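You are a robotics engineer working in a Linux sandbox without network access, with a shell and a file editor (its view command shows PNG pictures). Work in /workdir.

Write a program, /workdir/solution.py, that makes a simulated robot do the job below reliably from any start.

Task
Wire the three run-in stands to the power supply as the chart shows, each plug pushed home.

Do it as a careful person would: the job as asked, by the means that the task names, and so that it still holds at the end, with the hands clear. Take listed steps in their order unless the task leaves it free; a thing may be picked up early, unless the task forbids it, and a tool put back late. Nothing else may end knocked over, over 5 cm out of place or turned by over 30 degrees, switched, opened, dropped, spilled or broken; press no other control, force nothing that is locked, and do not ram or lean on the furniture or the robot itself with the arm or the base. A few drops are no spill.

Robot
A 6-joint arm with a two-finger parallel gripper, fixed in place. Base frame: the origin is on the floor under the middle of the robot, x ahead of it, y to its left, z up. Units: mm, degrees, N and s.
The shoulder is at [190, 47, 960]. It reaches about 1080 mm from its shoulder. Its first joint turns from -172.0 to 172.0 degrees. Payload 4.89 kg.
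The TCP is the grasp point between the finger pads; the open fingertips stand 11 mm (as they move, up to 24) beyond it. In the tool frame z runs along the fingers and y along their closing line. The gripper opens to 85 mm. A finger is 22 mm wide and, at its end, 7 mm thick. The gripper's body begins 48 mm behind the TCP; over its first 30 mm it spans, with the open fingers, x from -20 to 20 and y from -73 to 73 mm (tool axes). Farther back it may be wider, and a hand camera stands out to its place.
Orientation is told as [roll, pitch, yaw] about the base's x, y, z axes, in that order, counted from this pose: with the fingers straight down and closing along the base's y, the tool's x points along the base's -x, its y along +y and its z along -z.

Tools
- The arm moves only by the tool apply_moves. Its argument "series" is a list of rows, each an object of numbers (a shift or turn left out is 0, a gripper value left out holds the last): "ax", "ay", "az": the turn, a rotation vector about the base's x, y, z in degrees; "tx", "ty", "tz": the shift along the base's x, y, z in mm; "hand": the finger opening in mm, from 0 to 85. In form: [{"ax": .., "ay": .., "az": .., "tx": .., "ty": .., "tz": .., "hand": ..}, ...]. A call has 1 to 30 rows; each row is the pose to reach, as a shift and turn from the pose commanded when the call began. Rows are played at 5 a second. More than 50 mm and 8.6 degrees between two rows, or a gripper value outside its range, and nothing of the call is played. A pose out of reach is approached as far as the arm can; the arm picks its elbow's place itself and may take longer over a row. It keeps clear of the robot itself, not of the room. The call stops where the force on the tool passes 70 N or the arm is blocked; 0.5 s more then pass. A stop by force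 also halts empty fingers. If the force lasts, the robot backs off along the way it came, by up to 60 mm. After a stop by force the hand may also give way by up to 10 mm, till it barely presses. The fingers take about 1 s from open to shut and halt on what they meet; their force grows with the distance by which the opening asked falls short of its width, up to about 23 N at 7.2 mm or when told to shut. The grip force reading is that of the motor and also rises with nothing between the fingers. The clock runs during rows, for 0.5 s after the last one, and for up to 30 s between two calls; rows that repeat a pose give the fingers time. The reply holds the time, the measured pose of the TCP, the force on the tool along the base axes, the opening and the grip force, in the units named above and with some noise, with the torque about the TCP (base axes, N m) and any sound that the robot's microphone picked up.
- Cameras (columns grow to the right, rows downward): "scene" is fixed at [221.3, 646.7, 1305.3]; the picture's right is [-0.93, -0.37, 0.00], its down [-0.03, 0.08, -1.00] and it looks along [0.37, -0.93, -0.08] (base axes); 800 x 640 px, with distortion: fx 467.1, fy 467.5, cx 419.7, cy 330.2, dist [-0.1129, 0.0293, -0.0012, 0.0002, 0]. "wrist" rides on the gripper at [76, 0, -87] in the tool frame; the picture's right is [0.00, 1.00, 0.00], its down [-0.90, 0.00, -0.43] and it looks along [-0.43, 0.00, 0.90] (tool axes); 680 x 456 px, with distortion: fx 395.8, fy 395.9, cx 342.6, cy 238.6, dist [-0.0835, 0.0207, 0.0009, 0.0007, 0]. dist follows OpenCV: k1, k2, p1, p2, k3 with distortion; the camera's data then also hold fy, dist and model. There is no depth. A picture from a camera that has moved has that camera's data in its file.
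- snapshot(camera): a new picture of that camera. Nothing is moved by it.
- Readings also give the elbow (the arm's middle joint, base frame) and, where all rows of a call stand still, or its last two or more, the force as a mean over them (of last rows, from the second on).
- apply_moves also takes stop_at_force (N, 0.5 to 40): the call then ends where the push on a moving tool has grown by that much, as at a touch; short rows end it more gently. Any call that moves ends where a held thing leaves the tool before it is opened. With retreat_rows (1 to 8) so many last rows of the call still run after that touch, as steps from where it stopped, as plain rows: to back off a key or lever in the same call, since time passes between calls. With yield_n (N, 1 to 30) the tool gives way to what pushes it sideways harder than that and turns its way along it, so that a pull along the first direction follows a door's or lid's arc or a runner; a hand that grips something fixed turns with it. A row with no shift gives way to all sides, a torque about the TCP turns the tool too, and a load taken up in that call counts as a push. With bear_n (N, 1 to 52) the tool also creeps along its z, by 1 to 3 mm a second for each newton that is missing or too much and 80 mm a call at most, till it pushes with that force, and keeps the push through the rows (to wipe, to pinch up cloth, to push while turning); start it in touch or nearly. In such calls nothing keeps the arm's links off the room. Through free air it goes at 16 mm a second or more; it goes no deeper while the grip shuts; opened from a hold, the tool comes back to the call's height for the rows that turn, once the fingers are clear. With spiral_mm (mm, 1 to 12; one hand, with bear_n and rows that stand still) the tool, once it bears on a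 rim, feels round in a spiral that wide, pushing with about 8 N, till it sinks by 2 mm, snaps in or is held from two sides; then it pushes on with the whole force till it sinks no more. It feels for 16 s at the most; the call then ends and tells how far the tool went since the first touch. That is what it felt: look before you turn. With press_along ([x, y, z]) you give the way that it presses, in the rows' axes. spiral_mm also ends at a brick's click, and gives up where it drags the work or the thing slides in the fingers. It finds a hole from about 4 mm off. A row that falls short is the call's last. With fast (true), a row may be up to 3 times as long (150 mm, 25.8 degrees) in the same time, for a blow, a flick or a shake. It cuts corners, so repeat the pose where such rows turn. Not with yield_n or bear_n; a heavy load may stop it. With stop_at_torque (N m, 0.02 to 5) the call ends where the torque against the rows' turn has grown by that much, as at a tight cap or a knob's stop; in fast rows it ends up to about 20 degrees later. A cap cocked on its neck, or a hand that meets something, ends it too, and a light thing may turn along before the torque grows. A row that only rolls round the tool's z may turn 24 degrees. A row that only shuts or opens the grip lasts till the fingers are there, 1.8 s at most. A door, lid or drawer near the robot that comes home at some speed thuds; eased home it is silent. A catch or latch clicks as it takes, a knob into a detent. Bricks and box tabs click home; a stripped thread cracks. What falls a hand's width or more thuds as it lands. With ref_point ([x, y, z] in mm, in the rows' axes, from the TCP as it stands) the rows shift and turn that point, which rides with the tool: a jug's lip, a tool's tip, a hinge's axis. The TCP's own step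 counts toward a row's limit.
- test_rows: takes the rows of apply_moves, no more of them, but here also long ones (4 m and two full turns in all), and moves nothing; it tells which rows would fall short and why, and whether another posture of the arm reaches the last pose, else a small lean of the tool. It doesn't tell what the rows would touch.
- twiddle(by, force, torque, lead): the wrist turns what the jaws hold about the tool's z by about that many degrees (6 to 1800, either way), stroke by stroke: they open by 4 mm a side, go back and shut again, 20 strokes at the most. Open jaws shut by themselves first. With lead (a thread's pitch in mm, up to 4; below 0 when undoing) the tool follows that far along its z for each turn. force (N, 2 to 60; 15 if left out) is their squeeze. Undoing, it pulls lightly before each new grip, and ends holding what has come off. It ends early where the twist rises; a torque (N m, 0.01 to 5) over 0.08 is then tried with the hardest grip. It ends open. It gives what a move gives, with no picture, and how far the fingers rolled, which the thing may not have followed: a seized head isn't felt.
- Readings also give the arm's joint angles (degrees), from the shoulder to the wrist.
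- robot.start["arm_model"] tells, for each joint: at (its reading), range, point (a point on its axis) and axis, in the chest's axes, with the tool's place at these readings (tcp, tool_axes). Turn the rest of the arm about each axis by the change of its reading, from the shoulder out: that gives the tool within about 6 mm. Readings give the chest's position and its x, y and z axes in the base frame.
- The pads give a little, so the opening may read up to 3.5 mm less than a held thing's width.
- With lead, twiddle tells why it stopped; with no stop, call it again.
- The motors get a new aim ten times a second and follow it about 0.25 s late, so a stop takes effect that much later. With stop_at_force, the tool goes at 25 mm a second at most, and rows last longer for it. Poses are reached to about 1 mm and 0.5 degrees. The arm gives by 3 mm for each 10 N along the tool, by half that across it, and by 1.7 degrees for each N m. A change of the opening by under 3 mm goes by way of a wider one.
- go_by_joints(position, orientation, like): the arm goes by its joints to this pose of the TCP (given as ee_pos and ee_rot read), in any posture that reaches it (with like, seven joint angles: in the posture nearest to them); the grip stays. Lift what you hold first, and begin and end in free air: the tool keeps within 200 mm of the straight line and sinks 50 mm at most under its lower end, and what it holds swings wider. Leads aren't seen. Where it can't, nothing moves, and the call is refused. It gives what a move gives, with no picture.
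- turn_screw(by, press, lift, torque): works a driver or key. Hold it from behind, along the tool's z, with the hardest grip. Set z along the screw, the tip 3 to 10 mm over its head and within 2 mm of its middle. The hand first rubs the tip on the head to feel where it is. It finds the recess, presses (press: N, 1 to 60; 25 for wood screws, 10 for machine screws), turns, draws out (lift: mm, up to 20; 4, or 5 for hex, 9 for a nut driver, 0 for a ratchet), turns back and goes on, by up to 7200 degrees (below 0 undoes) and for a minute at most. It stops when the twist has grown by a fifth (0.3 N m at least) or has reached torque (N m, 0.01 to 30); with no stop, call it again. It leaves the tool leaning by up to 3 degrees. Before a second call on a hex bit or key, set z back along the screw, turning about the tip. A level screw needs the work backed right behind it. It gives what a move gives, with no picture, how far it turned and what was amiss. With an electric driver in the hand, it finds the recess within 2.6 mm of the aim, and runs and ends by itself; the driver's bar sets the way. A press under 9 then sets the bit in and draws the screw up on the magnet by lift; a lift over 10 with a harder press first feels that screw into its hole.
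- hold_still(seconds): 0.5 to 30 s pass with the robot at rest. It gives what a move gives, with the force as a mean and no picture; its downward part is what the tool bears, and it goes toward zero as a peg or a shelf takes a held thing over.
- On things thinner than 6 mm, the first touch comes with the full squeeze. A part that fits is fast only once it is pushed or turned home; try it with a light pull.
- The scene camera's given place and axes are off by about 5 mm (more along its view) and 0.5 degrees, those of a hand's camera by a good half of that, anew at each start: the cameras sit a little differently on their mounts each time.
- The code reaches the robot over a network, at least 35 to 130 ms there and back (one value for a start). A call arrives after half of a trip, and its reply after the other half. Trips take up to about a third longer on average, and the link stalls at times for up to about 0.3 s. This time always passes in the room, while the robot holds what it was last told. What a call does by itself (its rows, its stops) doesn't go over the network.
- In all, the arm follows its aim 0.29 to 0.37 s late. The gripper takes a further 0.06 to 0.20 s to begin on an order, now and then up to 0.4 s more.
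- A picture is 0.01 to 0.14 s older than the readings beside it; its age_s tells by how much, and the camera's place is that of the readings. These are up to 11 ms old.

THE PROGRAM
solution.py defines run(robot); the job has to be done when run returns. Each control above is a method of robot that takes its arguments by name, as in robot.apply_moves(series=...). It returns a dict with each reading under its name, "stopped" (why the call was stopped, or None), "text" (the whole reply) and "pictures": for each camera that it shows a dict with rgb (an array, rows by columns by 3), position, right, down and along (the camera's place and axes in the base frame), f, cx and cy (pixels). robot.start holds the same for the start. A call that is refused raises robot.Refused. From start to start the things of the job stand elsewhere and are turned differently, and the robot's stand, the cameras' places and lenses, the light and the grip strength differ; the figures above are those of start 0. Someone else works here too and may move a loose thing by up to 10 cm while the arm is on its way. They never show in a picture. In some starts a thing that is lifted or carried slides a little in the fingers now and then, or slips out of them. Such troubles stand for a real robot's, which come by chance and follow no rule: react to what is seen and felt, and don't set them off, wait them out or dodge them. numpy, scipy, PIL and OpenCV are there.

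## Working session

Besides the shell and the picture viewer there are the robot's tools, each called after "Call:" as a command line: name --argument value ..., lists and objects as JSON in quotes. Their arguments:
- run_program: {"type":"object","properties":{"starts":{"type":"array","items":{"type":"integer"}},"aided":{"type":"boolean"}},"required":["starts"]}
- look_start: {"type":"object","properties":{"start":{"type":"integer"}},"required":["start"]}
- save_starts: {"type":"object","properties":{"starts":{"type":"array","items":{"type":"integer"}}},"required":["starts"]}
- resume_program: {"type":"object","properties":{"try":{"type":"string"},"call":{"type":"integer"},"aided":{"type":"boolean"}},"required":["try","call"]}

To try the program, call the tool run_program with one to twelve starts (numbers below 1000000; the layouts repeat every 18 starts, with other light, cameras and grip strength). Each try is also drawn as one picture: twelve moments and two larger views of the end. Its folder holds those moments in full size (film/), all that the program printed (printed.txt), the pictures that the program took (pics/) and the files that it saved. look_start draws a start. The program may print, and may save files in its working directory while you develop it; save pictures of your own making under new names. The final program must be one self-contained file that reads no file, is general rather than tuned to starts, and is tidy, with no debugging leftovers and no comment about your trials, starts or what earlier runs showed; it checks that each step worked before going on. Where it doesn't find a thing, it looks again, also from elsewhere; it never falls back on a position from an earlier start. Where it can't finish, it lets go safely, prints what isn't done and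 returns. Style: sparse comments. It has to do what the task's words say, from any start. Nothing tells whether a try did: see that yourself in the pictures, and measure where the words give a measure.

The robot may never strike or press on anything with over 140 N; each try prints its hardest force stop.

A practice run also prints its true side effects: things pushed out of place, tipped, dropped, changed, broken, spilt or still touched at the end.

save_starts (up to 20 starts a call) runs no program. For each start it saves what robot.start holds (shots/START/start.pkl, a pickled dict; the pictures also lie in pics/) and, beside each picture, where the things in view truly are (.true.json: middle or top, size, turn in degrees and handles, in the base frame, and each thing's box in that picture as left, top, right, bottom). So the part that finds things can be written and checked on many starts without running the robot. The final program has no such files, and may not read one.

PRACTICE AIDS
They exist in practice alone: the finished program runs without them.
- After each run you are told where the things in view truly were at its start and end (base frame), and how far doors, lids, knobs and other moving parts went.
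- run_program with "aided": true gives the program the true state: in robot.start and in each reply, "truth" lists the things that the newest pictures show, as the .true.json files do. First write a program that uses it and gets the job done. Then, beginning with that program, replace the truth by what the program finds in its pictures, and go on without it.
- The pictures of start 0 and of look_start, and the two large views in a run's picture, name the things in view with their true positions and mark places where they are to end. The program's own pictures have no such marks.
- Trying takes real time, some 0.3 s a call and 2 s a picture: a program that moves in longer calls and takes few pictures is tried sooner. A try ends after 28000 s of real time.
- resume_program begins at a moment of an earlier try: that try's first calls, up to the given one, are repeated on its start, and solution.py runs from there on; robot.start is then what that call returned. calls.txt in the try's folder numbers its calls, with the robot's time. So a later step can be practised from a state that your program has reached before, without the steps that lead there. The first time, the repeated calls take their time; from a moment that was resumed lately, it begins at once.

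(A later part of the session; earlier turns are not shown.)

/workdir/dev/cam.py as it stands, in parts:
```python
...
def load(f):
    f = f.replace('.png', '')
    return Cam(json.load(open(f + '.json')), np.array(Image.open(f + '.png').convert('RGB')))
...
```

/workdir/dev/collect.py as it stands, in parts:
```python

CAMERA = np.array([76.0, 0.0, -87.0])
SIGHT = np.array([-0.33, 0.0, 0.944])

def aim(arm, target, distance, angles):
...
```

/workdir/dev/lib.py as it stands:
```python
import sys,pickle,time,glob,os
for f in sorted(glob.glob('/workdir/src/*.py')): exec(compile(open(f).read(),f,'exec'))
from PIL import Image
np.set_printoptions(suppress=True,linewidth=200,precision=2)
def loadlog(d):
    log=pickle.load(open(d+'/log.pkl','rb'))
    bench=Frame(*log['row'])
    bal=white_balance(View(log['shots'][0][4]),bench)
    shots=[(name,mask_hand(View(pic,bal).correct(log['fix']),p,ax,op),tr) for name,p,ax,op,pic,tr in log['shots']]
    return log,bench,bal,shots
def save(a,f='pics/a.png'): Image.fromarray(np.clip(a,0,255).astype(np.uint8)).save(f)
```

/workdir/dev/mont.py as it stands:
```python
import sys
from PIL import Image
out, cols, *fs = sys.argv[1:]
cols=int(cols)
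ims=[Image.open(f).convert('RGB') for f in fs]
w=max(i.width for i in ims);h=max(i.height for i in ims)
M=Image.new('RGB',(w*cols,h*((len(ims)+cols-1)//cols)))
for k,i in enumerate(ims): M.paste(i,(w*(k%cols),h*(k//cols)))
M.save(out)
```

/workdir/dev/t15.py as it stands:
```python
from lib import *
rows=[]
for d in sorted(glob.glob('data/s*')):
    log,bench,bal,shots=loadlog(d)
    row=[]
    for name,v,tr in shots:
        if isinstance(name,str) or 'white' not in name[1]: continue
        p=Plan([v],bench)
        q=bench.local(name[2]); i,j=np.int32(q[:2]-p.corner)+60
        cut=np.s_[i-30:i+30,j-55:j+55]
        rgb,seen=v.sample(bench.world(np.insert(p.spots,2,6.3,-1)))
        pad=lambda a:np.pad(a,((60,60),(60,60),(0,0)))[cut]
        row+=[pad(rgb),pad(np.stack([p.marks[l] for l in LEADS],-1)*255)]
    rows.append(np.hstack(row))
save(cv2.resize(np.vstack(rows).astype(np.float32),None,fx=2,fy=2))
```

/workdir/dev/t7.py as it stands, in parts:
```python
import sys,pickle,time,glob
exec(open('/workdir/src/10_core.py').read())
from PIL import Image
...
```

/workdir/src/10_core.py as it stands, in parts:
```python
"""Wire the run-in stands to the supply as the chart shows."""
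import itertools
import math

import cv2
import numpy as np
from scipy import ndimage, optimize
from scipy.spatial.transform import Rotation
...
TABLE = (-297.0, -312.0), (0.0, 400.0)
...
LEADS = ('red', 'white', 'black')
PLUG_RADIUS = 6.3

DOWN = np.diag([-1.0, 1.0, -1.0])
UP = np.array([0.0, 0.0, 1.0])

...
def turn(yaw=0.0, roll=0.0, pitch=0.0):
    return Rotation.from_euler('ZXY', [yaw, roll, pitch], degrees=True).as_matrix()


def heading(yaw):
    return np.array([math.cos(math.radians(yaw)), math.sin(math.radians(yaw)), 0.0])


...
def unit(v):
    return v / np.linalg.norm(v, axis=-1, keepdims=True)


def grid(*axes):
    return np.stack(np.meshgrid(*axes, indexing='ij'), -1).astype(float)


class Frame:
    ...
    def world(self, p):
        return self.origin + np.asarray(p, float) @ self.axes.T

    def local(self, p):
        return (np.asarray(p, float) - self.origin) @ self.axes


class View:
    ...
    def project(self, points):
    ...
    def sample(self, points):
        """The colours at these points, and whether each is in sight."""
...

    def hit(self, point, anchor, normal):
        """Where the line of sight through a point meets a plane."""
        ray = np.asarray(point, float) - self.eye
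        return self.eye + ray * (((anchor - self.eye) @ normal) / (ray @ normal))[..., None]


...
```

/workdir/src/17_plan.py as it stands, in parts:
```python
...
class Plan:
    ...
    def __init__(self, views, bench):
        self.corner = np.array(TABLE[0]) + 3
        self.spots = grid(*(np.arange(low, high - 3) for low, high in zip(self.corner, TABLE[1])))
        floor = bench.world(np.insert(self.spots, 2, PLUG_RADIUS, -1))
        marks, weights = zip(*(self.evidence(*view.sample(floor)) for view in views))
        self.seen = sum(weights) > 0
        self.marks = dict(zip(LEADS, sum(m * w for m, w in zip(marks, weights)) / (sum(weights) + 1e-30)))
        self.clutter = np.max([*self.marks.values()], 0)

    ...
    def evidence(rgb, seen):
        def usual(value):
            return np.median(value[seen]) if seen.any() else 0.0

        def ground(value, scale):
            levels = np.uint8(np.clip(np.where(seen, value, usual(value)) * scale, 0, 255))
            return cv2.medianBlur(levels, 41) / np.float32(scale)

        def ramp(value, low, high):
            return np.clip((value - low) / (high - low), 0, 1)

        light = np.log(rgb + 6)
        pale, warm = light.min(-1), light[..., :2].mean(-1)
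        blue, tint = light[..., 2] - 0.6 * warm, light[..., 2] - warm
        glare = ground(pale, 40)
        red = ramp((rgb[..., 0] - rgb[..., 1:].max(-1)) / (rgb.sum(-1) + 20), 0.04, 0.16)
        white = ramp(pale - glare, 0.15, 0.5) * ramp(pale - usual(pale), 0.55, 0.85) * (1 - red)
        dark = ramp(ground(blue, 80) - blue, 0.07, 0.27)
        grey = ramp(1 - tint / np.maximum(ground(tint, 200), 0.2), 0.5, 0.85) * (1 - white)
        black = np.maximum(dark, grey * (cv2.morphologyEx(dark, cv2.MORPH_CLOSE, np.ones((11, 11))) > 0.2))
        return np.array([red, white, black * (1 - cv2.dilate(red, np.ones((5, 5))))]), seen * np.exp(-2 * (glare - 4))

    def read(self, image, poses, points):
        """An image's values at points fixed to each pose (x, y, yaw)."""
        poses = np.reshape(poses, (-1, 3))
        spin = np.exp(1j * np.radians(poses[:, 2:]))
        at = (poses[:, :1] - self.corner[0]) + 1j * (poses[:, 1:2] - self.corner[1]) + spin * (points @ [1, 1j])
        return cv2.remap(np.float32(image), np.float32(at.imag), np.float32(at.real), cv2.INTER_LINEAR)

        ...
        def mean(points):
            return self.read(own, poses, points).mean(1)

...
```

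View /workdir/pics/a.png

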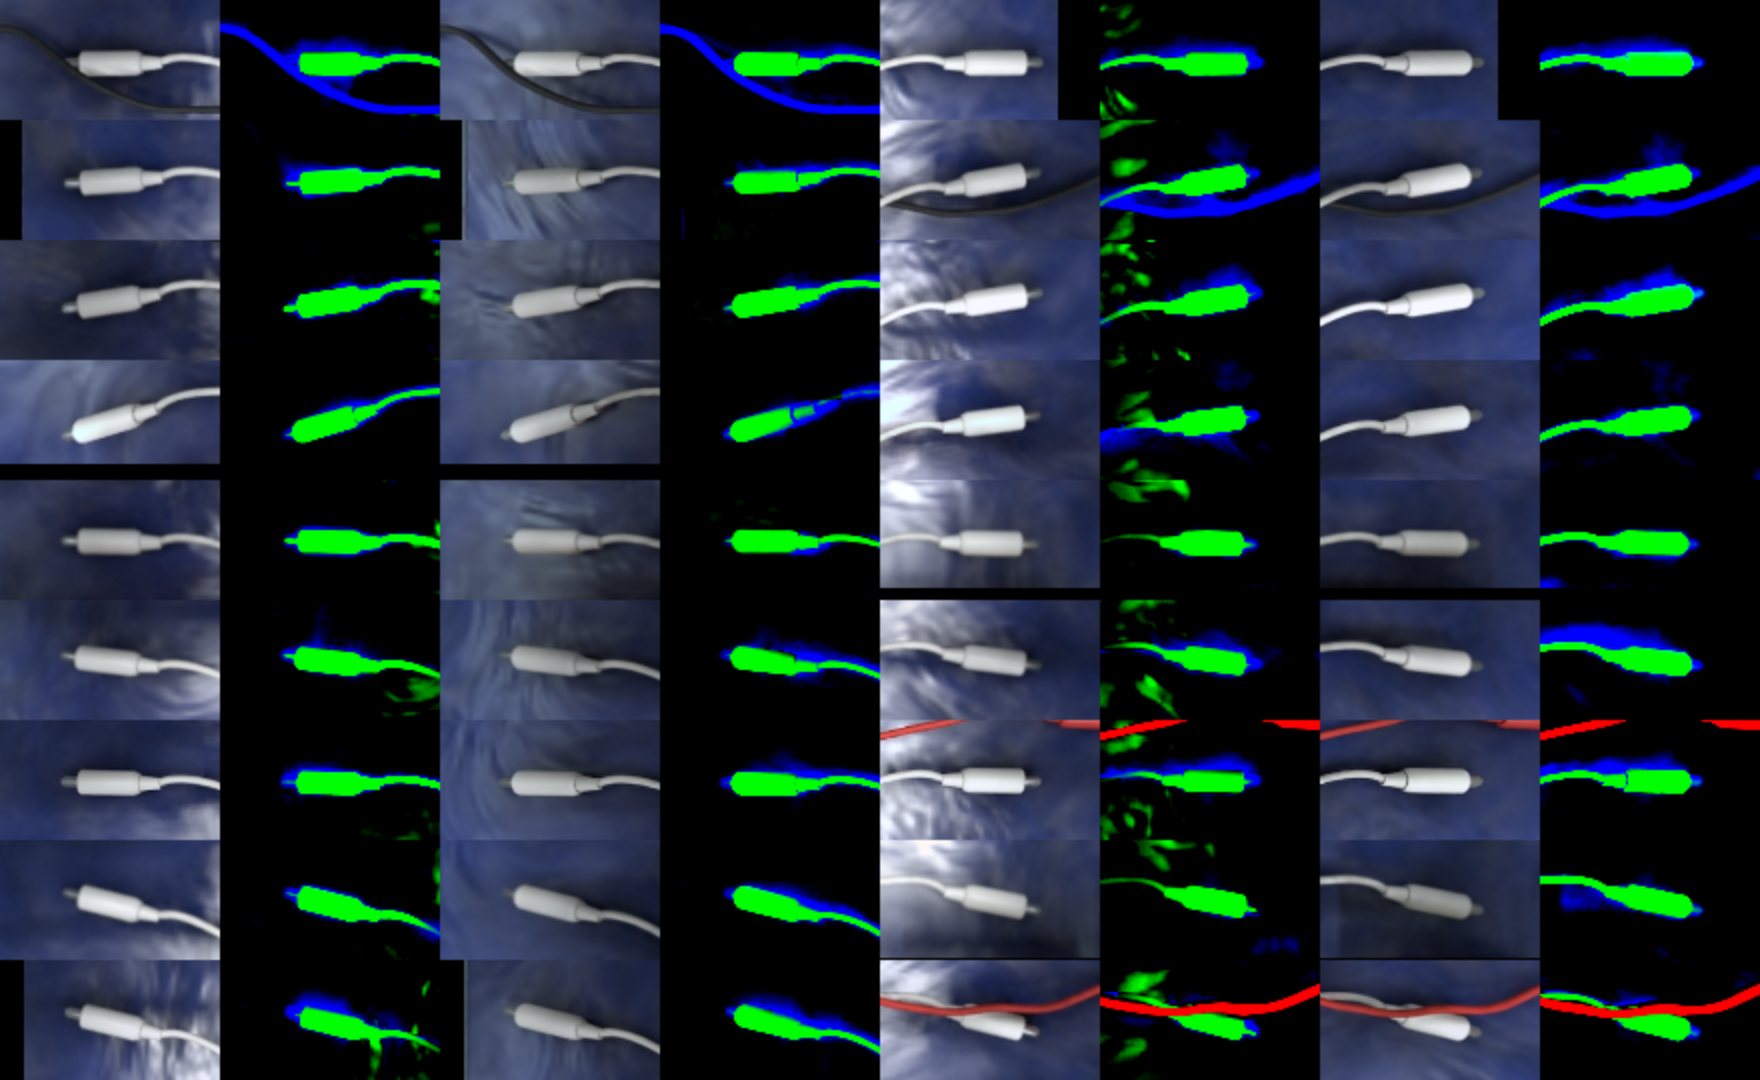

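```bash
cd /workdir && python - <<'EOF'
s=open('/workdir/src/17_plan.py').read()
a=s.index("        white = ramp"); b=s.index("        return np.array([red")
s=s[:a]+'''        white = ramp(pale - glare, 0.15, 0.5) * ramp(pale - usual(pale), 0.3, 0.65) * (1 - red)
        grey = ramp(1 - tint / np.maximum(ground(tint, 200), 0.2), 0.4, 0.8)
        dark = ramp(ground(blue, 80) - blue + 0.12 * grey, 0.2, 0.42)
        framed = cv2.morphologyEx(dark, cv2.MORPH_CLOSE, np.ones((11, 11)))
        black = np.maximum(dark, grey * ramp(framed, 0.1, 0.4)) * ramp(pale - usual(pale), 1.0, 0.75)
'''+s[b:]
open('/workdir/src/17_plan.py','w').write(s)
EOF
PYTHONPATH=$PYTHONPATH:dev python dev/t12.py | cut -c1-200; PYTHONPATH=$PYTHONPATH:dev python dev/t15.py
```

```text
data/s0 red: 0.99 0.98 [0.29 @-232,202] [0.26 @-204,-202] | white: 0.96 0.95 [0.28 @-144,-89] [0.26 @-156,150] | black: 0.89 0.60 [0.17 @-130,-19] [0.17 @-132,1] 0.3
   false c white [(0.39, array([-162.,  -26., -181.])), (0.31, array([-146.,  -28.,   -3.]))]
   false c white [(0.37, array([-118.,  254.,    8.])), (0.32, array([-135.,  254., -180.]))]
data/s1 red: 0.98 0.97 [0.28 @-235,192] [0.25 @-268,-211] | white: 0.95 0.94 [0.29 @-136,25] [0.24 @-103,88] | black: 0.81 0.76 0.3
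   false c white [(0.42, array([-102.,  128.,  -65.]))]
   false d white [(0.36, array([-51., 132.,  15.]))]
data/s11 red: 0.98 0.98 [0.30 @-232,177] [0.24 @-182,-225] | white: 0.96 0.95 [0.28 @-109,118] [0.28 @-64,-130] | black: 0.78 0.69 [0.11 @-96,33] [0.10 @-94,-72] 0.3
   false c white [(0.36, array([ -62., -124.,   95.]))]
   false d white [(0.37, array([-107.,  -91., -165.]))]
data/s13 red: 0.99 0.98 [0.31 @-213,262] [0.25 @-264,-140] | white: 0.97 0.94 [0.29 @-123,28] [0.28 @-127,181] | black: 0.88 0.84 [0.26 @-103,112] [0.24 @-105,65] 0.3
data/s14 red: 0.98 0.98 [0.23 @-234,127] [0.22 @-268,4] | white: 0.96 0.96 [0.30 @-36,-153] [0.17 @-30,242] | black: 0.61 0.60 [0.12 @-38,-203] 0.2
   false c white [(0.4, array([ -37., -152.,   95.]))]
   false d white [(0.41, array([-65., 211.,   2.])), (0.31, array([ -81.,  210., -176.]))]
data/s16 red: 0.99 0.98 [0.28 @-263,-212] [0.24 @-238,128] | white: 0.97 0.95 [0.25 @-181,53] [0.20 @-180,-129] | black: 0.71 0.68 0.3
   false c white [(0.51, array([-232., -126., -178.])), (0.33, array([-197., -188.,   72.]))]
data/s4 red: 0.99 0.97 [0.28 @-224,-113] [0.23 @-227,88] | white: 0.91 0.90 [0.20 @-181,77] [0.17 @-160,-94] | black: 0.84 0.79 [0.18 @-32,265] [0.11 @-29,-10] 0.4
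   false c white [(0.35, array([-222., -105., -172.])), (0.33, array([-199., -106.,   -4.]))]
   false c white [(0.31, array([-12., 236.,  -2.]))]
   false d white [(0.35, array([-10., 230.,  38.]))]
data/s6 red: 0.99 0.98 [0.30 @-240,312] [0.27 @-255,105] | white: 0.96 0.96 [0.34 @-93,85] [0.33 @-41,242] | black: 0.60 0.53 0.3
data/s7 red: 0.98 0.98 [0.31 @-129,240] [0.30 @-136,119] | white: 0.93 0.64 [0.25 @-233,-220] [0.22 @-183,17] | black: 0.87 0.80 [0.12 @-121,-181] 0.3
('c', 'black') 18 med [-0.67 -0.01 -0.52  0.88] min [-2.3  -0.94 -3.58  0.67] max [2.81 0.97 2.96 0.96]
('c', 'red') 18 med [-0.4   0.06 -0.08  0.99] min [-1.57 -0.63 -2.42  0.97] max [0.11 1.37 2.07 0.99]
('c', 'white') 18 med [-0.39  0.1  -0.3   0.97] min [-2.   -1.26 -6.07  0.69] max [1.92 1.15 9.93 0.99]
('d', 'black') 18 med [-0.24  0.02 -0.05  0.92] min [-2.11 -0.97 -4.43  0.73] max [1.89 1.02 3.08 0.98]
('d', 'red') 18 med [-0.28  0.06 -0.07  1.  ] min [-1.31 -0.67 -2.54  0.99] max [0.69 0.92 1.96 1.  ]
('d', 'white') 18 med [0.99 0.21 0.42 0.98] min [-1.16 -0.93 -3.57  0.73] max [4.38 1.3  9.43 1.  ]
('t', 'black') 18 med [-0.52  0.26  0.25  0.77] min [-3.54 -1.99 -4.43  0.53] max [5.87 1.4  3.   0.89]
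('t', 'red') 18 med [-0.72  0.09  0.33  0.98] min [-1.85 -0.87 -2.07  0.97] max [0.56 1.47 2.43 0.99]
('t', 'white') 18 med [-0.45 -0.06  0.5   0.95] min [-2.58 -2.6  -5.57  0.64] max [1.84 1.99 8.43 0.97]
```

View /workdir/pics/a.png

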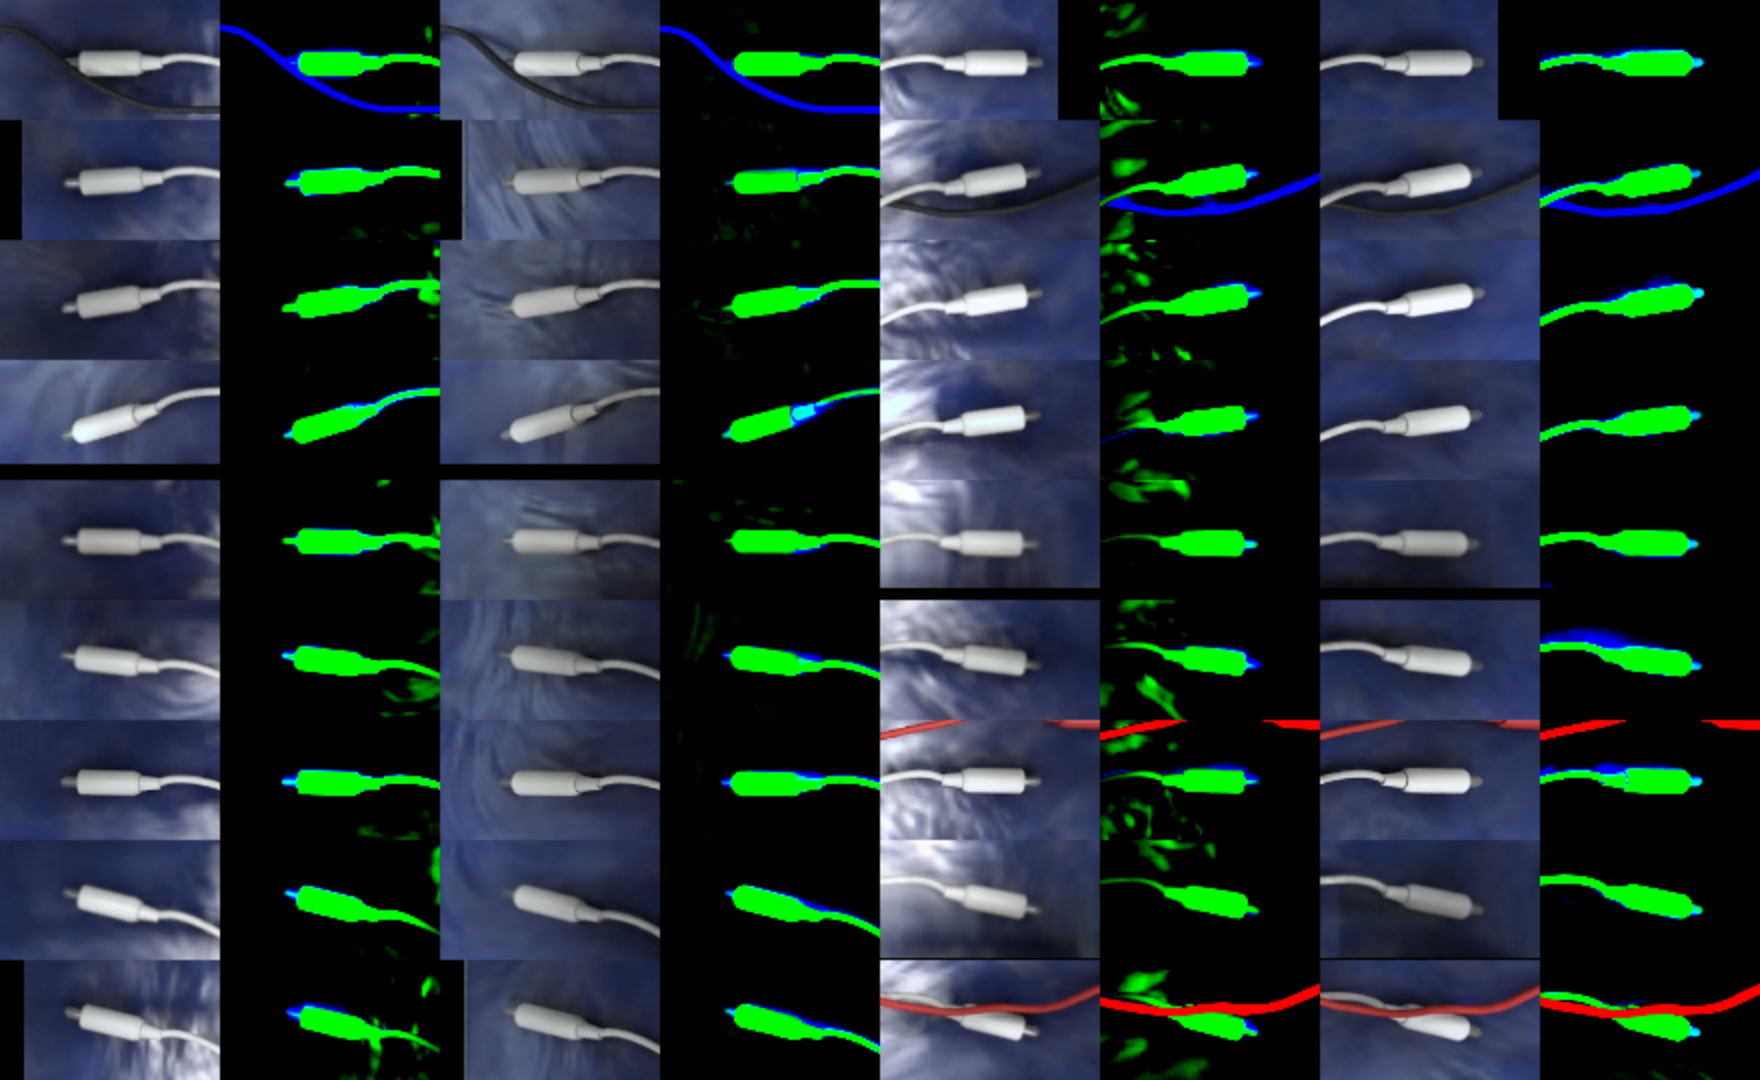

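```bash
cd /workdir && cat runs/003_start0/printed.txt | cut -c1-420 | tail -60; cat runs/003_start0/calls.txt | cut -c1-200 | tail -20; python dev/mont.py pics/a.png 2 runs/007_start13/pics/00[3-9]_wrist.png runs/007_start13/pics/01[0-9]_wrist.png
```

```text
over | time: 3.5 | ee_pos: [464.9, -297.2, 860.9] | ee_rot: [-0.1, -0.2, 94.1] | wrist_force: [0.0, -0.3, -0.1] | mean force: [0.35, 0.0, -0.29] | torque: [0.01, 0.01, 0.03] | gripper_width: 27.7 | grip_force: 0.0
over | time: 5.1 | ee_pos: [463.5, -295.9, 785.5] | ee_rot: [0.0, 0.0, 94.0] | wrist_force: [0.3, 0.2, -0.1] | mean force: [0.25, -0.31, -0.41] | torque: [0.02, 0.02, 0.01] | gripper_width: 27.7 | grip_force: 0.1
touch | time: 7.2 | ee_pos: [463.9, -296.1, 771.6] | ee_rot: [0.0, 0.0, 94.1] | wrist_force: [0.8, 0.6, 1.5] | torque: [-0.01, -0.03, 0.0] | gripper_width: 27.7 | grip_force: 0.1 | stopped in row 7: the force on the tool changed by as much as was asked; the commanded pose now lies on the row's line, as far along as the tool got
still | time: 8.2 | ee_pos: [463.5, -295.3, 771.6] | ee_rot: [0.0, 0.0, 94.0] | wrist_force: [-1.1, -0.3, 0.7] | mean force: [0.13, -0.03, 0.36] | torque: [-0.01, -0.03, -0.02] | gripper_width: 27.7 | grip_force: 0.1
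up | time: 9.6 | ee_pos: [463.7, -295.2, 773.7] | ee_rot: [0.0, 0.0, 94.0] | wrist_force: [0.2, -0.7, -0.2] | mean force: [0.05, -0.03, -0.12] | torque: [-0.03, 0.0, 0.0] | gripper_width: 27.7 | grip_force: 0.1
   truth [('red plug', [464.0, -296.0, 754.0], 4.0, 90), ('white plug', [550.0, -181.0, 754.0], 1.0, 90), ('white plug', [556.0, -681.0, 754.0], -179.0, 90), ('black plug', [576.0, -270.0, 754.0], -4.0, 90), ('black plug', [539.0, -768.0, 754.0], 176.0, 90)]
grip | time: 11.5 | ee_pos: [463.7, -295.2, 773.6] | ee_rot: [0.0, 0.0, 94.0] | wrist_force: [-0.2, 0.7, -0.1] | mean force: [-0.25, -0.02, 0.02] | torque: [-0.01, 0.02, -0.01] | gripper_width: 12.6 | grip_force: 22.8
   truth [('red plug', [464.0, -296.0, 754.0], 4.0, 90), ('white plug', [550.0, -181.0, 754.0], 1.0, 90), ('white plug', [556.0, -681.0, 754.0], -179.0, 90), ('black plug', [576.0, -270.0, 754.0], -4.0, 90), ('black plug', [539.0, -768.0, 754.0], 176.0, 90)]
lift | time: 13.5 | ee_pos: [461.5, -293.9, 834.3] | ee_rot: [0.0, 0.0, 94.0] | wrist_force: [-0.2, -0.2, 0.2] | mean force: [-0.17, 0.05, -0.14] | torque: [0.02, -0.02, 0.0] | gripper_width: 12.6 | grip_force: 22.6
   truth [('red plug', [462.0, -295.0, 815.0], 5.0, 90), ('white plug', [550.0, -181.0, 754.0], 1.0, 90), ('white plug', [556.0, -681.0, 754.0], -179.0, 90), ('black plug', [576.0, -270.0, 754.0], -4.0, 90), ('black plug', [539.0, -768.0, 754.0], 176.0, 90)]
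carry | time: 18.0 | ee_pos: [639.3, -248.3, 829.4] | ee_rot: [0.1, 0.1, 0.1] | wrist_force: [0.2, 0.5, -0.3] | mean force: [0.18, 0.11, -0.08] | torque: [0.01, 0.02, 0.03] | gripper_width: 12.6 | grip_force: 23.1
   truth [('red plug', [638.0, -248.0, 810.0], -96.0, 90), ('white plug', [550.0, -181.0, 754.0], 1.0, 90), ('white plug', [556.0, -681.0, 754.0], -179.0, 90), ('black plug', [576.0, -270.0, 754.0], -4.0, 90), ('black plug', [539.0, -768.0, 754.0], 176.0, 90)]
front | time: 20.0 | ee_pos: [665.5, -248.0, 805.4] | ee_rot: [0.1, 0.1, 0.1] | wrist_force: [0.2, 0.4, 0.0] | mean force: [-0.05, 0.03, -0.05] | torque: [-0.01, 0.0, -0.01] | gripper_width: 12.6 | grip_force: 23.3
   truth [('red plug', [665.0, -248.0, 786.0], -97.0, 90), ('white plug', [550.0, -181.0, 754.0], 1.0, 90), ('white plug', [556.0, -681.0, 754.0], -179.0, 90), ('black plug', [576.0, -270.0, 754.0], -4.0, 90), ('black plug', [539.0, -768.0, 754.0], 176.0, 90)]
touch | time: 22.9 | ee_pos: [677.0, -249.6, 804.4] | ee_rot: [0.0, 0.3, 0.0] | wrist_force: [0.3, -2.7, -3.2] | torque: [-0.1, 0.04, -0.03] | gripper_width: 12.6 | grip_force: 22.6 | stopped in row 11: the force on the tool changed by as much as was asked; the commanded pose now lies on the row's line, as far along as the tool got
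   truth [('red plug', [676.0, -250.0, 785.0], -118.0, 88), ('white plug', [550.0, -181.0, 754.0], 1.0, 90), ('white plug', [556.0, -681.0, 754.0], -179.0, 90), ('black plug', [576.0, -270.0, 754.0], -4.0, 90), ('black plug', [539.0, -768.0, 754.0], 176.0, 90)]
spiral | time: 26.2 | ee_pos: [685.9, -250.2, 804.4] | ee_rot: [0.3, 1.5, 0.5] | wrist_force: [-1.1, 0.1, -0.3] | mean force: [-6.4, -1.92, -1.78] | torque: [0.01, -0.05, -0.02] | gripper_width: 12.6 | grip_force: 22.7 | the tool went since the first touch: [7.0, -0.6, 0.1] | heard: snap | stopped in row 3: it sank and bears again, or is held from two sides; the commanded pose is now the measured one
   truth [('red plug', [685.0, -250.0, 785.0], -135.0, 87), ('white plug', [550.0, -181.0, 754.0], 1.0, 90), ('white plug', [556.0, -681.0, 754.0], -179.0, 90), ('black plug', [576.0, -270.0, 754.0], -4.0, 90), ('black plug', [539.0, -768.0, 754.0], 176.0, 90)]
still | time: 27.4 | ee_pos: [685.9, -250.2, 804.4] | ee_rot: [0.3, 1.5, 0.5] | wrist_force: [0.1, 0.0, -0.7] | mean force: [-0.43, -0.02, -0.23] | torque: [0.0, -0.06, -0.04] | gripper_width: 12.6 | grip_force: 22.5
open | time: 29.0 | ee_pos: [685.9, -250.2, 804.4] | ee_rot: [0.3, 1.5, 0.5] | wrist_force: [0.7, -0.3, -0.8] | mean force: [-0.09, 0.0, -0.07] | torque: [-0.02, -0.01, -0.01] | gripper_width: 26.1 | grip_force: 0.0
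   truth [('red plug', [685.0, -250.0, 785.0], -128.0, 88), ('white plug', [550.0, -181.0, 754.0], 1.0, 90), ('white plug', [556.0, -681.0, 754.0], -179.0, 90), ('black plug', [576.0, -270.0, 754.0], -4.0, 90), ('black plug', [539.0, -768.0, 754.0], 176.0, 90)]
up | time: 31.2 | ee_pos: [656.0, -249.3, 863.7] | ee_rot: [0.3, 1.5, 0.5] | wrist_force: [0.5, 0.0, -0.2] | mean force: [-0.5, 0.04, 0.34] | torque: [0.01, 0.03, -0.01] | gripper_width: 26.1 | grip_force: 0.1
   truth [('red plug', [685.0, -250.0, 785.0], -128.0, 88), ('white plug', [550.0, -181.0, 754.0], 1.0, 90), ('white plug', [556.0, -681.0, 754.0], -179.0, 90), ('black plug', [576.0, -270.0, 754.0], -4.0, 90), ('black plug', [539.0, -768.0, 754.0], 176.0, 90)]
side | time: 33.7 | ee_pos: [639.6, -247.4, 830.1] | ee_rot: [0.0, -10.1, 44.8] | wrist_force: [-0.7, 0.2, 0.3] | mean force: [-0.08, 0.09, 0.2] | torque: [0.02, -0.03, -0.02] | gripper_width: 85.3 | grip_force: 0.1
   truth [('red plug', [685.0, -250.0, 785.0], -128.0, 88), ('white plug', [550.0, -181.0, 754.0], 1.0, 90), ('white plug', [556.0, -681.0, 754.0], -179.0, 90), ('black plug', [576.0, -270.0, 754.0], -4.0, 90), ('black plug', [539.0, -768.0, 754.0], 176.0, 90)]
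over | time: 36.7 | ee_pos: [522.5, -479.5, 1100.7] | ee_rot: [-0.1, -0.1, 0.1] | wrist_force: [0.1, 0.4, 0.0] | mean force: [-0.5, -0.25, 0.6] | torque: [-0.02, 0.0, 0.01] | gripper_width: 85.3 | grip_force: 0.1
   truth [('red plug', [685.0, -250.0, 785.0], -128.0, 88), ('red plug', [494.0, -669.0, 754.0], 179.0, 90), ('white plug', [550.0, -181.0, 754.0], 1.0, 90), ('white plug', [556.0, -681.0, 754.0], -179.0, 90), ('black plug', [576.0, -270.0, 754.0], -4.0, 90), ('black plug', [539.0, -768.0, 754.0], 176.0, 90)]
8 11.5 s snapshot
9 13.5 s apply_moves
10 13.6 s snapshot
11 18.0 s apply_moves
12 18.0 s snapshot
13 20.0 s apply_moves
14 20.1 s snapshot
15 22.9 s apply_moves
16 23.0 s snapshot
17 26.2 s apply_moves
18 26.3 s snapshot
19 27.4 s hold_still
20 29.0 s apply_moves
21 29.1 s snapshot
22 31.2 s apply_moves
23 31.3 s snapshot
24 33.7 s apply_moves
25 33.8 s snapshot
26 36.7 s apply_moves
27 36.8 s snapshot
```

View /workdir/pics/a.png

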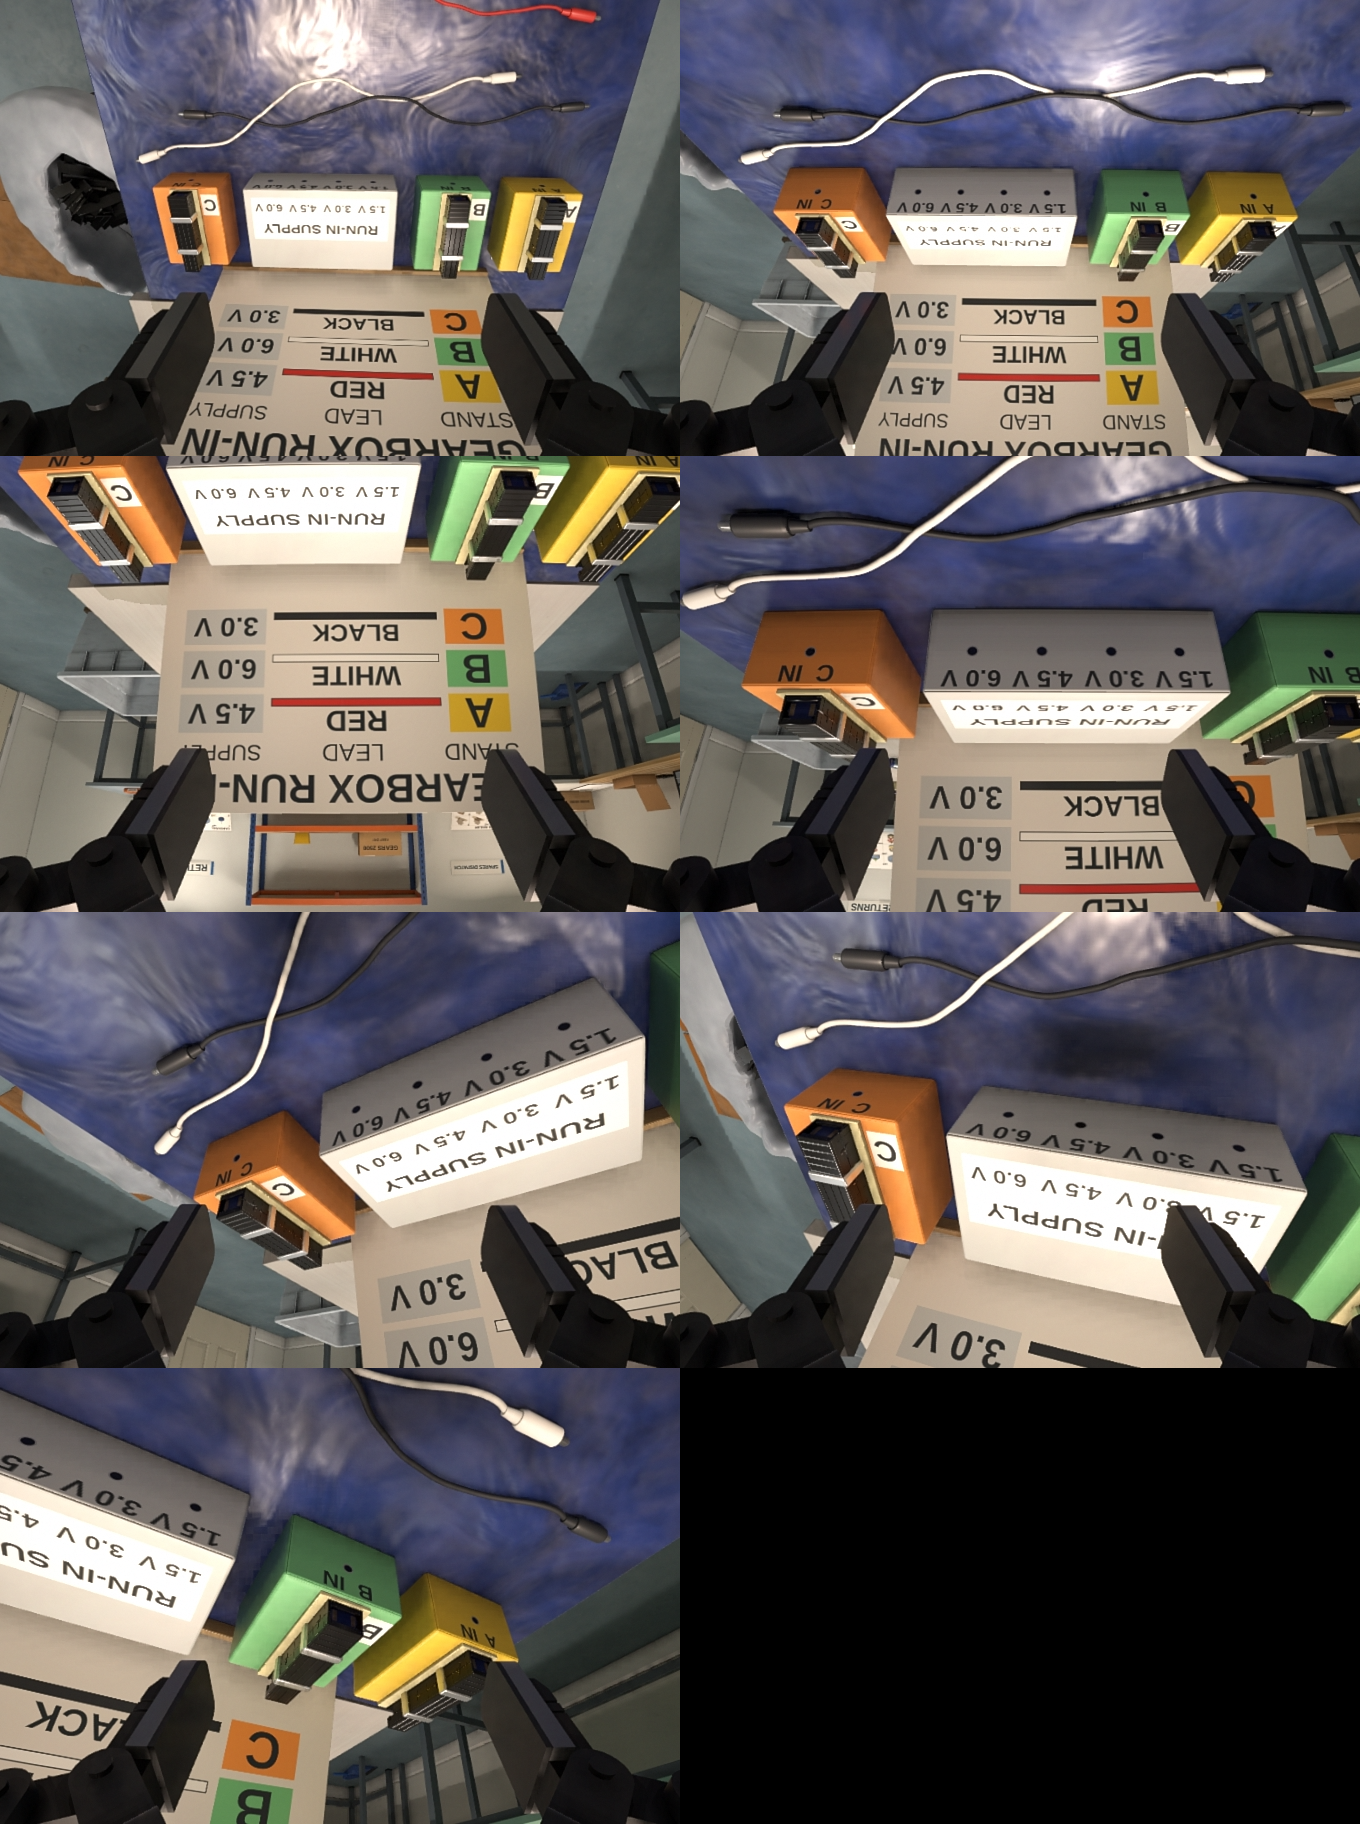

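```bash
cd /workdir && cat > src/15_hand.py <<'EOF'


def finger_length(opening):
    """How far the fingertips stand beyond the TCP."""
    return math.sqrt(57.15 ** 2 - (opening / 2 - 4.9) ** 2) - 32.85


def hand_parts(opening):
    """The gripper as convex parts, each given by its corners in the tool frame; the fingers come first."""
    tip, pad = finger_length(opening), opening / 2
    swing = math.radians(46) * (1 - opening / 85)
    knuckle = 30.6 + 31.5 * math.cos(swing) + 4 * math.sin(swing), -84 + 31.5 * math.sin(swing)
    outlines = [(11, [(pad, tip), (pad + 7, tip), (pad + 7, tip - 38), (pad, tip - 38)]),
                (11, [(pad + 7, tip - 9), (pad + 12, tip - 16), (pad + 14, tip - 38), (pad + 7, tip - 38)]),
                (14, [(pad + 2, tip - 38), (pad + 14, tip - 38), (pad + 30, tip - 46), (pad + 32, tip - 53),
                      (knuckle[0] + 6, knuckle[1] + 2), (knuckle[0] + 4, knuckle[1] - 8), (25, -90)]),
                (20, [(pad + 2, tip - 41), (pad + 14, tip - 41), (20, -80), (6, -80)])]
    parts = [np.array([(x, side * y, z) for y, z in outline for x in (-half, half)])
             for half, outline in outlines for side in (-1, 1)]
    return parts + [grid(*spans).reshape(-1, 3) for spans in (
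        ((-20, 20), (-25, 25), (-90, -62)), ((-38, 38), (-38, 38), (-200, -86)),
        ((-59, -36), (-22, 22), (-126, -80)), ((60, 106), (-23, 23), (-122, -77)))]


@functools.lru_cache(maxsize=None)
def hand_points(opening):
    lines = [np.linspace(a, b, int(np.linalg.norm(a - b) / 5) + 2)
             for part in hand_parts(opening) for a, b in itertools.combinations(part, 2)]
    points = np.vstack(lines)
    return points[np.sort(np.unique(points // 3, axis=0, return_index=True)[1])]


def white_balance(view, bench):
    """Gains that make the supply's grey lid neutral."""
    rgb, seen = view.sample(bench.world(grid(np.arange(80, 108, 2), np.arange(-80, 80, 2), [65])[:, :, 0]))
    cast = np.median(rgb[seen], 0) / [0.96, 1.0, 1.02]
    return cast.mean() / cast
EOF
python - <<'EOF'
s=open('/workdir/src/10_core.py').read()
s=s.replace("import itertools\n","import functools\nimport itertools\n")
s=s.replace("from scipy import ndimage","from scipy import ndimage").replace("import math\n","import math\nfrom collections import Counter, namedtuple\n")
s=s.replace("PLUG_RADIUS = 6.3\n","PLUG_RADIUS = 6.3\nPLUG_NOSE = 15.0\nPLUG_TIP = 25.0\n")
s=s.replace("DOWN = np.diag","CAMERA = np.array([76.0, 0.0, -87.0])\nSIGHT = np.array([-0.33, 0.0, 0.944])\nDOWN = np.diag")
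s=s.replace('''    def hit(self,''','''    def hide(self, corners):
        """Put a convex thing in the way."""
        if ((corners - self.eye) @ self.axes[2]).min() > 1:
            outline = cv2.convexHull(np.int32(self.project(corners).round()))
            cv2.fillConvexPoly(self.hidden, outline, 1)
            cv2.polylines(self.hidden, [outline], True, 1, 7)

    def hit(self,''')
open('/workdir/src/10_core.py','w').write(s)
s=open('/workdir/src/17_plan.py').read()
s=s.replace("self.spots = grid(*(np.arange(low, high - 3) for low, high in zip(self.corner, TABLE[1])))","self.spots = grid(np.arange(self.corner[0], -5), np.arange(self.corner[1], TABLE[1][1] - 3))")
s=s.replace("ramp(pale - usual(pale), 1.0, 0.75)","ramp(pale - usual(pale), 1.1, 0.85)")
open('/workdir/src/17_plan.py','w').write(s)
EOF
cat > src/20_arm.py <<'EOF'


class Arm:
    """Moves in a level frame by (yaw, roll, pitch): the roll is about the line that the yaw points along."""

    def __init__(self, robot):
        self.robot = robot
        model = robot.start['arm_model']
        point, axis = np.array(model['point']), np.array(model['axis'])
        tcp, along = np.array(model['tcp']), np.array(model['tool_axes'][2])
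        self.shoulder = point[0] + robot.start['chest position']
        self.tool_length = (tcp - point[5]) @ along
        wrist = tcp - self.tool_length * along
        self.side_offset = (wrist - point[0]) @ axis[1]
        self.wrist_offset = abs((wrist - point[4]) @ axis[5])
        self.span = sum(np.linalg.norm(np.cross(point[b] - point[a], axis[1])) for a, b in ((1, 3), (3, 4)))
        self.reply = robot.start
        self.work_in(Frame([0, 0, 0], 0))

    def work_in(self, frame):
        self.frame = frame
        self.note(self.reply)

    def note(self, reply):
        self.reply = reply
        self.place = self.frame.local(reply['ee_pos'])
        attitude = self.frame.axes.T @ Rotation.from_euler('xyz', reply['ee_rot'], degrees=True).as_matrix()
        self.axes = attitude @ DOWN
        self.angles = Rotation.from_matrix(attitude).as_euler('ZXY', degrees=True)
        joints = reply['joint angles']
        self.angles[0] += 360 * round((joints[0] - joints[6] - self.frame.yaw - self.angles[0]) / 360)
        self.opening = reply['gripper_width']
        self.force = np.array(reply.get('mean force') or reply['wrist_force']) @ self.frame.axes
        return reply

    def posture(self, place, angles):
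        """How far the arm is from being stretched out (mm), its last joint, and the yaw as that joint counts it."""
        axes = self.frame.axes @ turn(*angles) @ DOWN
        wrist = self.frame.world(place) - self.tool_length * axes[:, 2] - self.shoulder
        radius = max(math.hypot(wrist[0], wrist[1]), self.side_offset + 1)
        first = math.degrees(math.atan2(wrist[1], wrist[0]) - math.asin(self.side_offset / radius))
        side = heading(first + 90)
        outward = unit(np.cross(axes[:, 2], side))
        stretch = np.linalg.norm(np.cross(wrist - self.wrist_offset * outward, side))
        last = -math.degrees(math.atan2(-outward @ axes[:, 1], -outward @ axes[:, 0]))
        return self.span - stretch, last, angles[0] + 360 * round((first - last - self.frame.yaw - angles[0]) / 360)

    def reaches(self, place, angles, spare=15.0):
        slack, last, _ = self.posture(place, angles)
        return spare < slack < self.span - 170 and abs(last) < 168

    def play(self, rows, **options):
        """Play rows of (shift, turn, opening); True if nothing stopped them."""
        series = []
        for shift, spin, opening in rows:
            values = [*self.frame.axes @ shift, *self.frame.axes @ spin] + ([] if opening is None else [opening])
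            series.append(dict(zip(('tx', 'ty', 'tz', 'ax', 'ay', 'az', 'hand'), map(float, values))))
        return not self.note(self.robot.apply_moves(series=series, **options))['stopped']

    def go(self, place, angles=None, hand=None, step=45.0, swing=8.0, rest=0, **options):
        """Go in a straight line; True if nothing stopped the arm."""
        place = np.array(place, float)
        angles = np.array(self.angles if angles is None else angles, float)
        angles[0] = self.posture(place, angles)[2]
        while True:
            shift, change = place - self.place, angles - self.angles
            count = max(1, math.ceil(np.linalg.norm(shift) / step), math.ceil(1.2 * np.linalg.norm(change) / swing))
            rows = []
            for k in range(1, min(count, 26) + 1):
                spin = Rotation.from_matrix(turn(*self.angles + change * k / count) @ turn(*self.angles).T)
                rows.append((shift * k / count, spin.as_rotvec(degrees=True), hand))
                if np.linalg.norm(change) * k / count > 150:
                    break
            done = len(rows) == count
            if not self.play(rows + rows[-1:] * (rest if done else 0), **options):
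                return False
            if done:
                return True

    def settle(self, place, angles=None, **options):
        for _ in range(4):
            if not self.go(place, angles, rest=2, **options):
                return False
            if np.linalg.norm(self.place - place) < 0.5:
                break
        return True

    def grip(self, opening):
        self.play([(np.zeros(3), np.zeros(3), opening)] * 2)
        return self.opening

    def back_off(self, distance, **options):
        return self.go(self.place - distance * self.axes[:, 2], step=12, **options)
EOF
python - <<'EOF'
import pickle
s=pickle.load(open('/workdir/shots/0/start.pkl','rb'))
print({k:(v if k not in('pictures','arm_model') else '...') for k,v in s.items()})
EOF
```

```text
{'stopped': None, 'text': 'time: 0.0\nee_pos: [347.4, -396.8, 1120.9]\nee_rot: [0.0, 0.0, 0.0]\nwrist_force: [0.2, -0.7, 0.0]\ntorque: [0.0, 0.02, 0.0]\ngripper_width: 85.1\ngrip_force: 0.1\njoint angles: [-70.0, -2.7, 0.0, 95.9, 93.2, 90.0, -70.0]\nelbow: [59.8, 21.1, 1386.7]\nchest position: [0.1, 0.1, 960.0]\nchest axes: [[1.0, 0.0, 0.0], [0.0, 1.0, 0.0], [0.0, 0.0, 1.0]]', 'time': 0.0, 'ee_pos': [347.4, -396.8, 1120.9], 'ee_rot': [0.0, 0.0, 0.0], 'wrist_force': [0.2, -0.7, 0.0], 'torque': [0.0, 0.02, 0.0], 'gripper_width': 85.1, 'grip_force': 0.1, 'joint angles': [-70.0, -2.7, 0.0, 95.9, 93.2, 90.0, -70.0], 'elbow': [59.8, 21.1, 1386.7], 'chest position': [0.1, 0.1, 960.0], 'chest axes': [[1.0, 0.0, 0.0], [0.0, 1.0, 0.0], [0.0, 0.0, 1.0]], 'pictures': '...', 'arm_model': '...'}
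```

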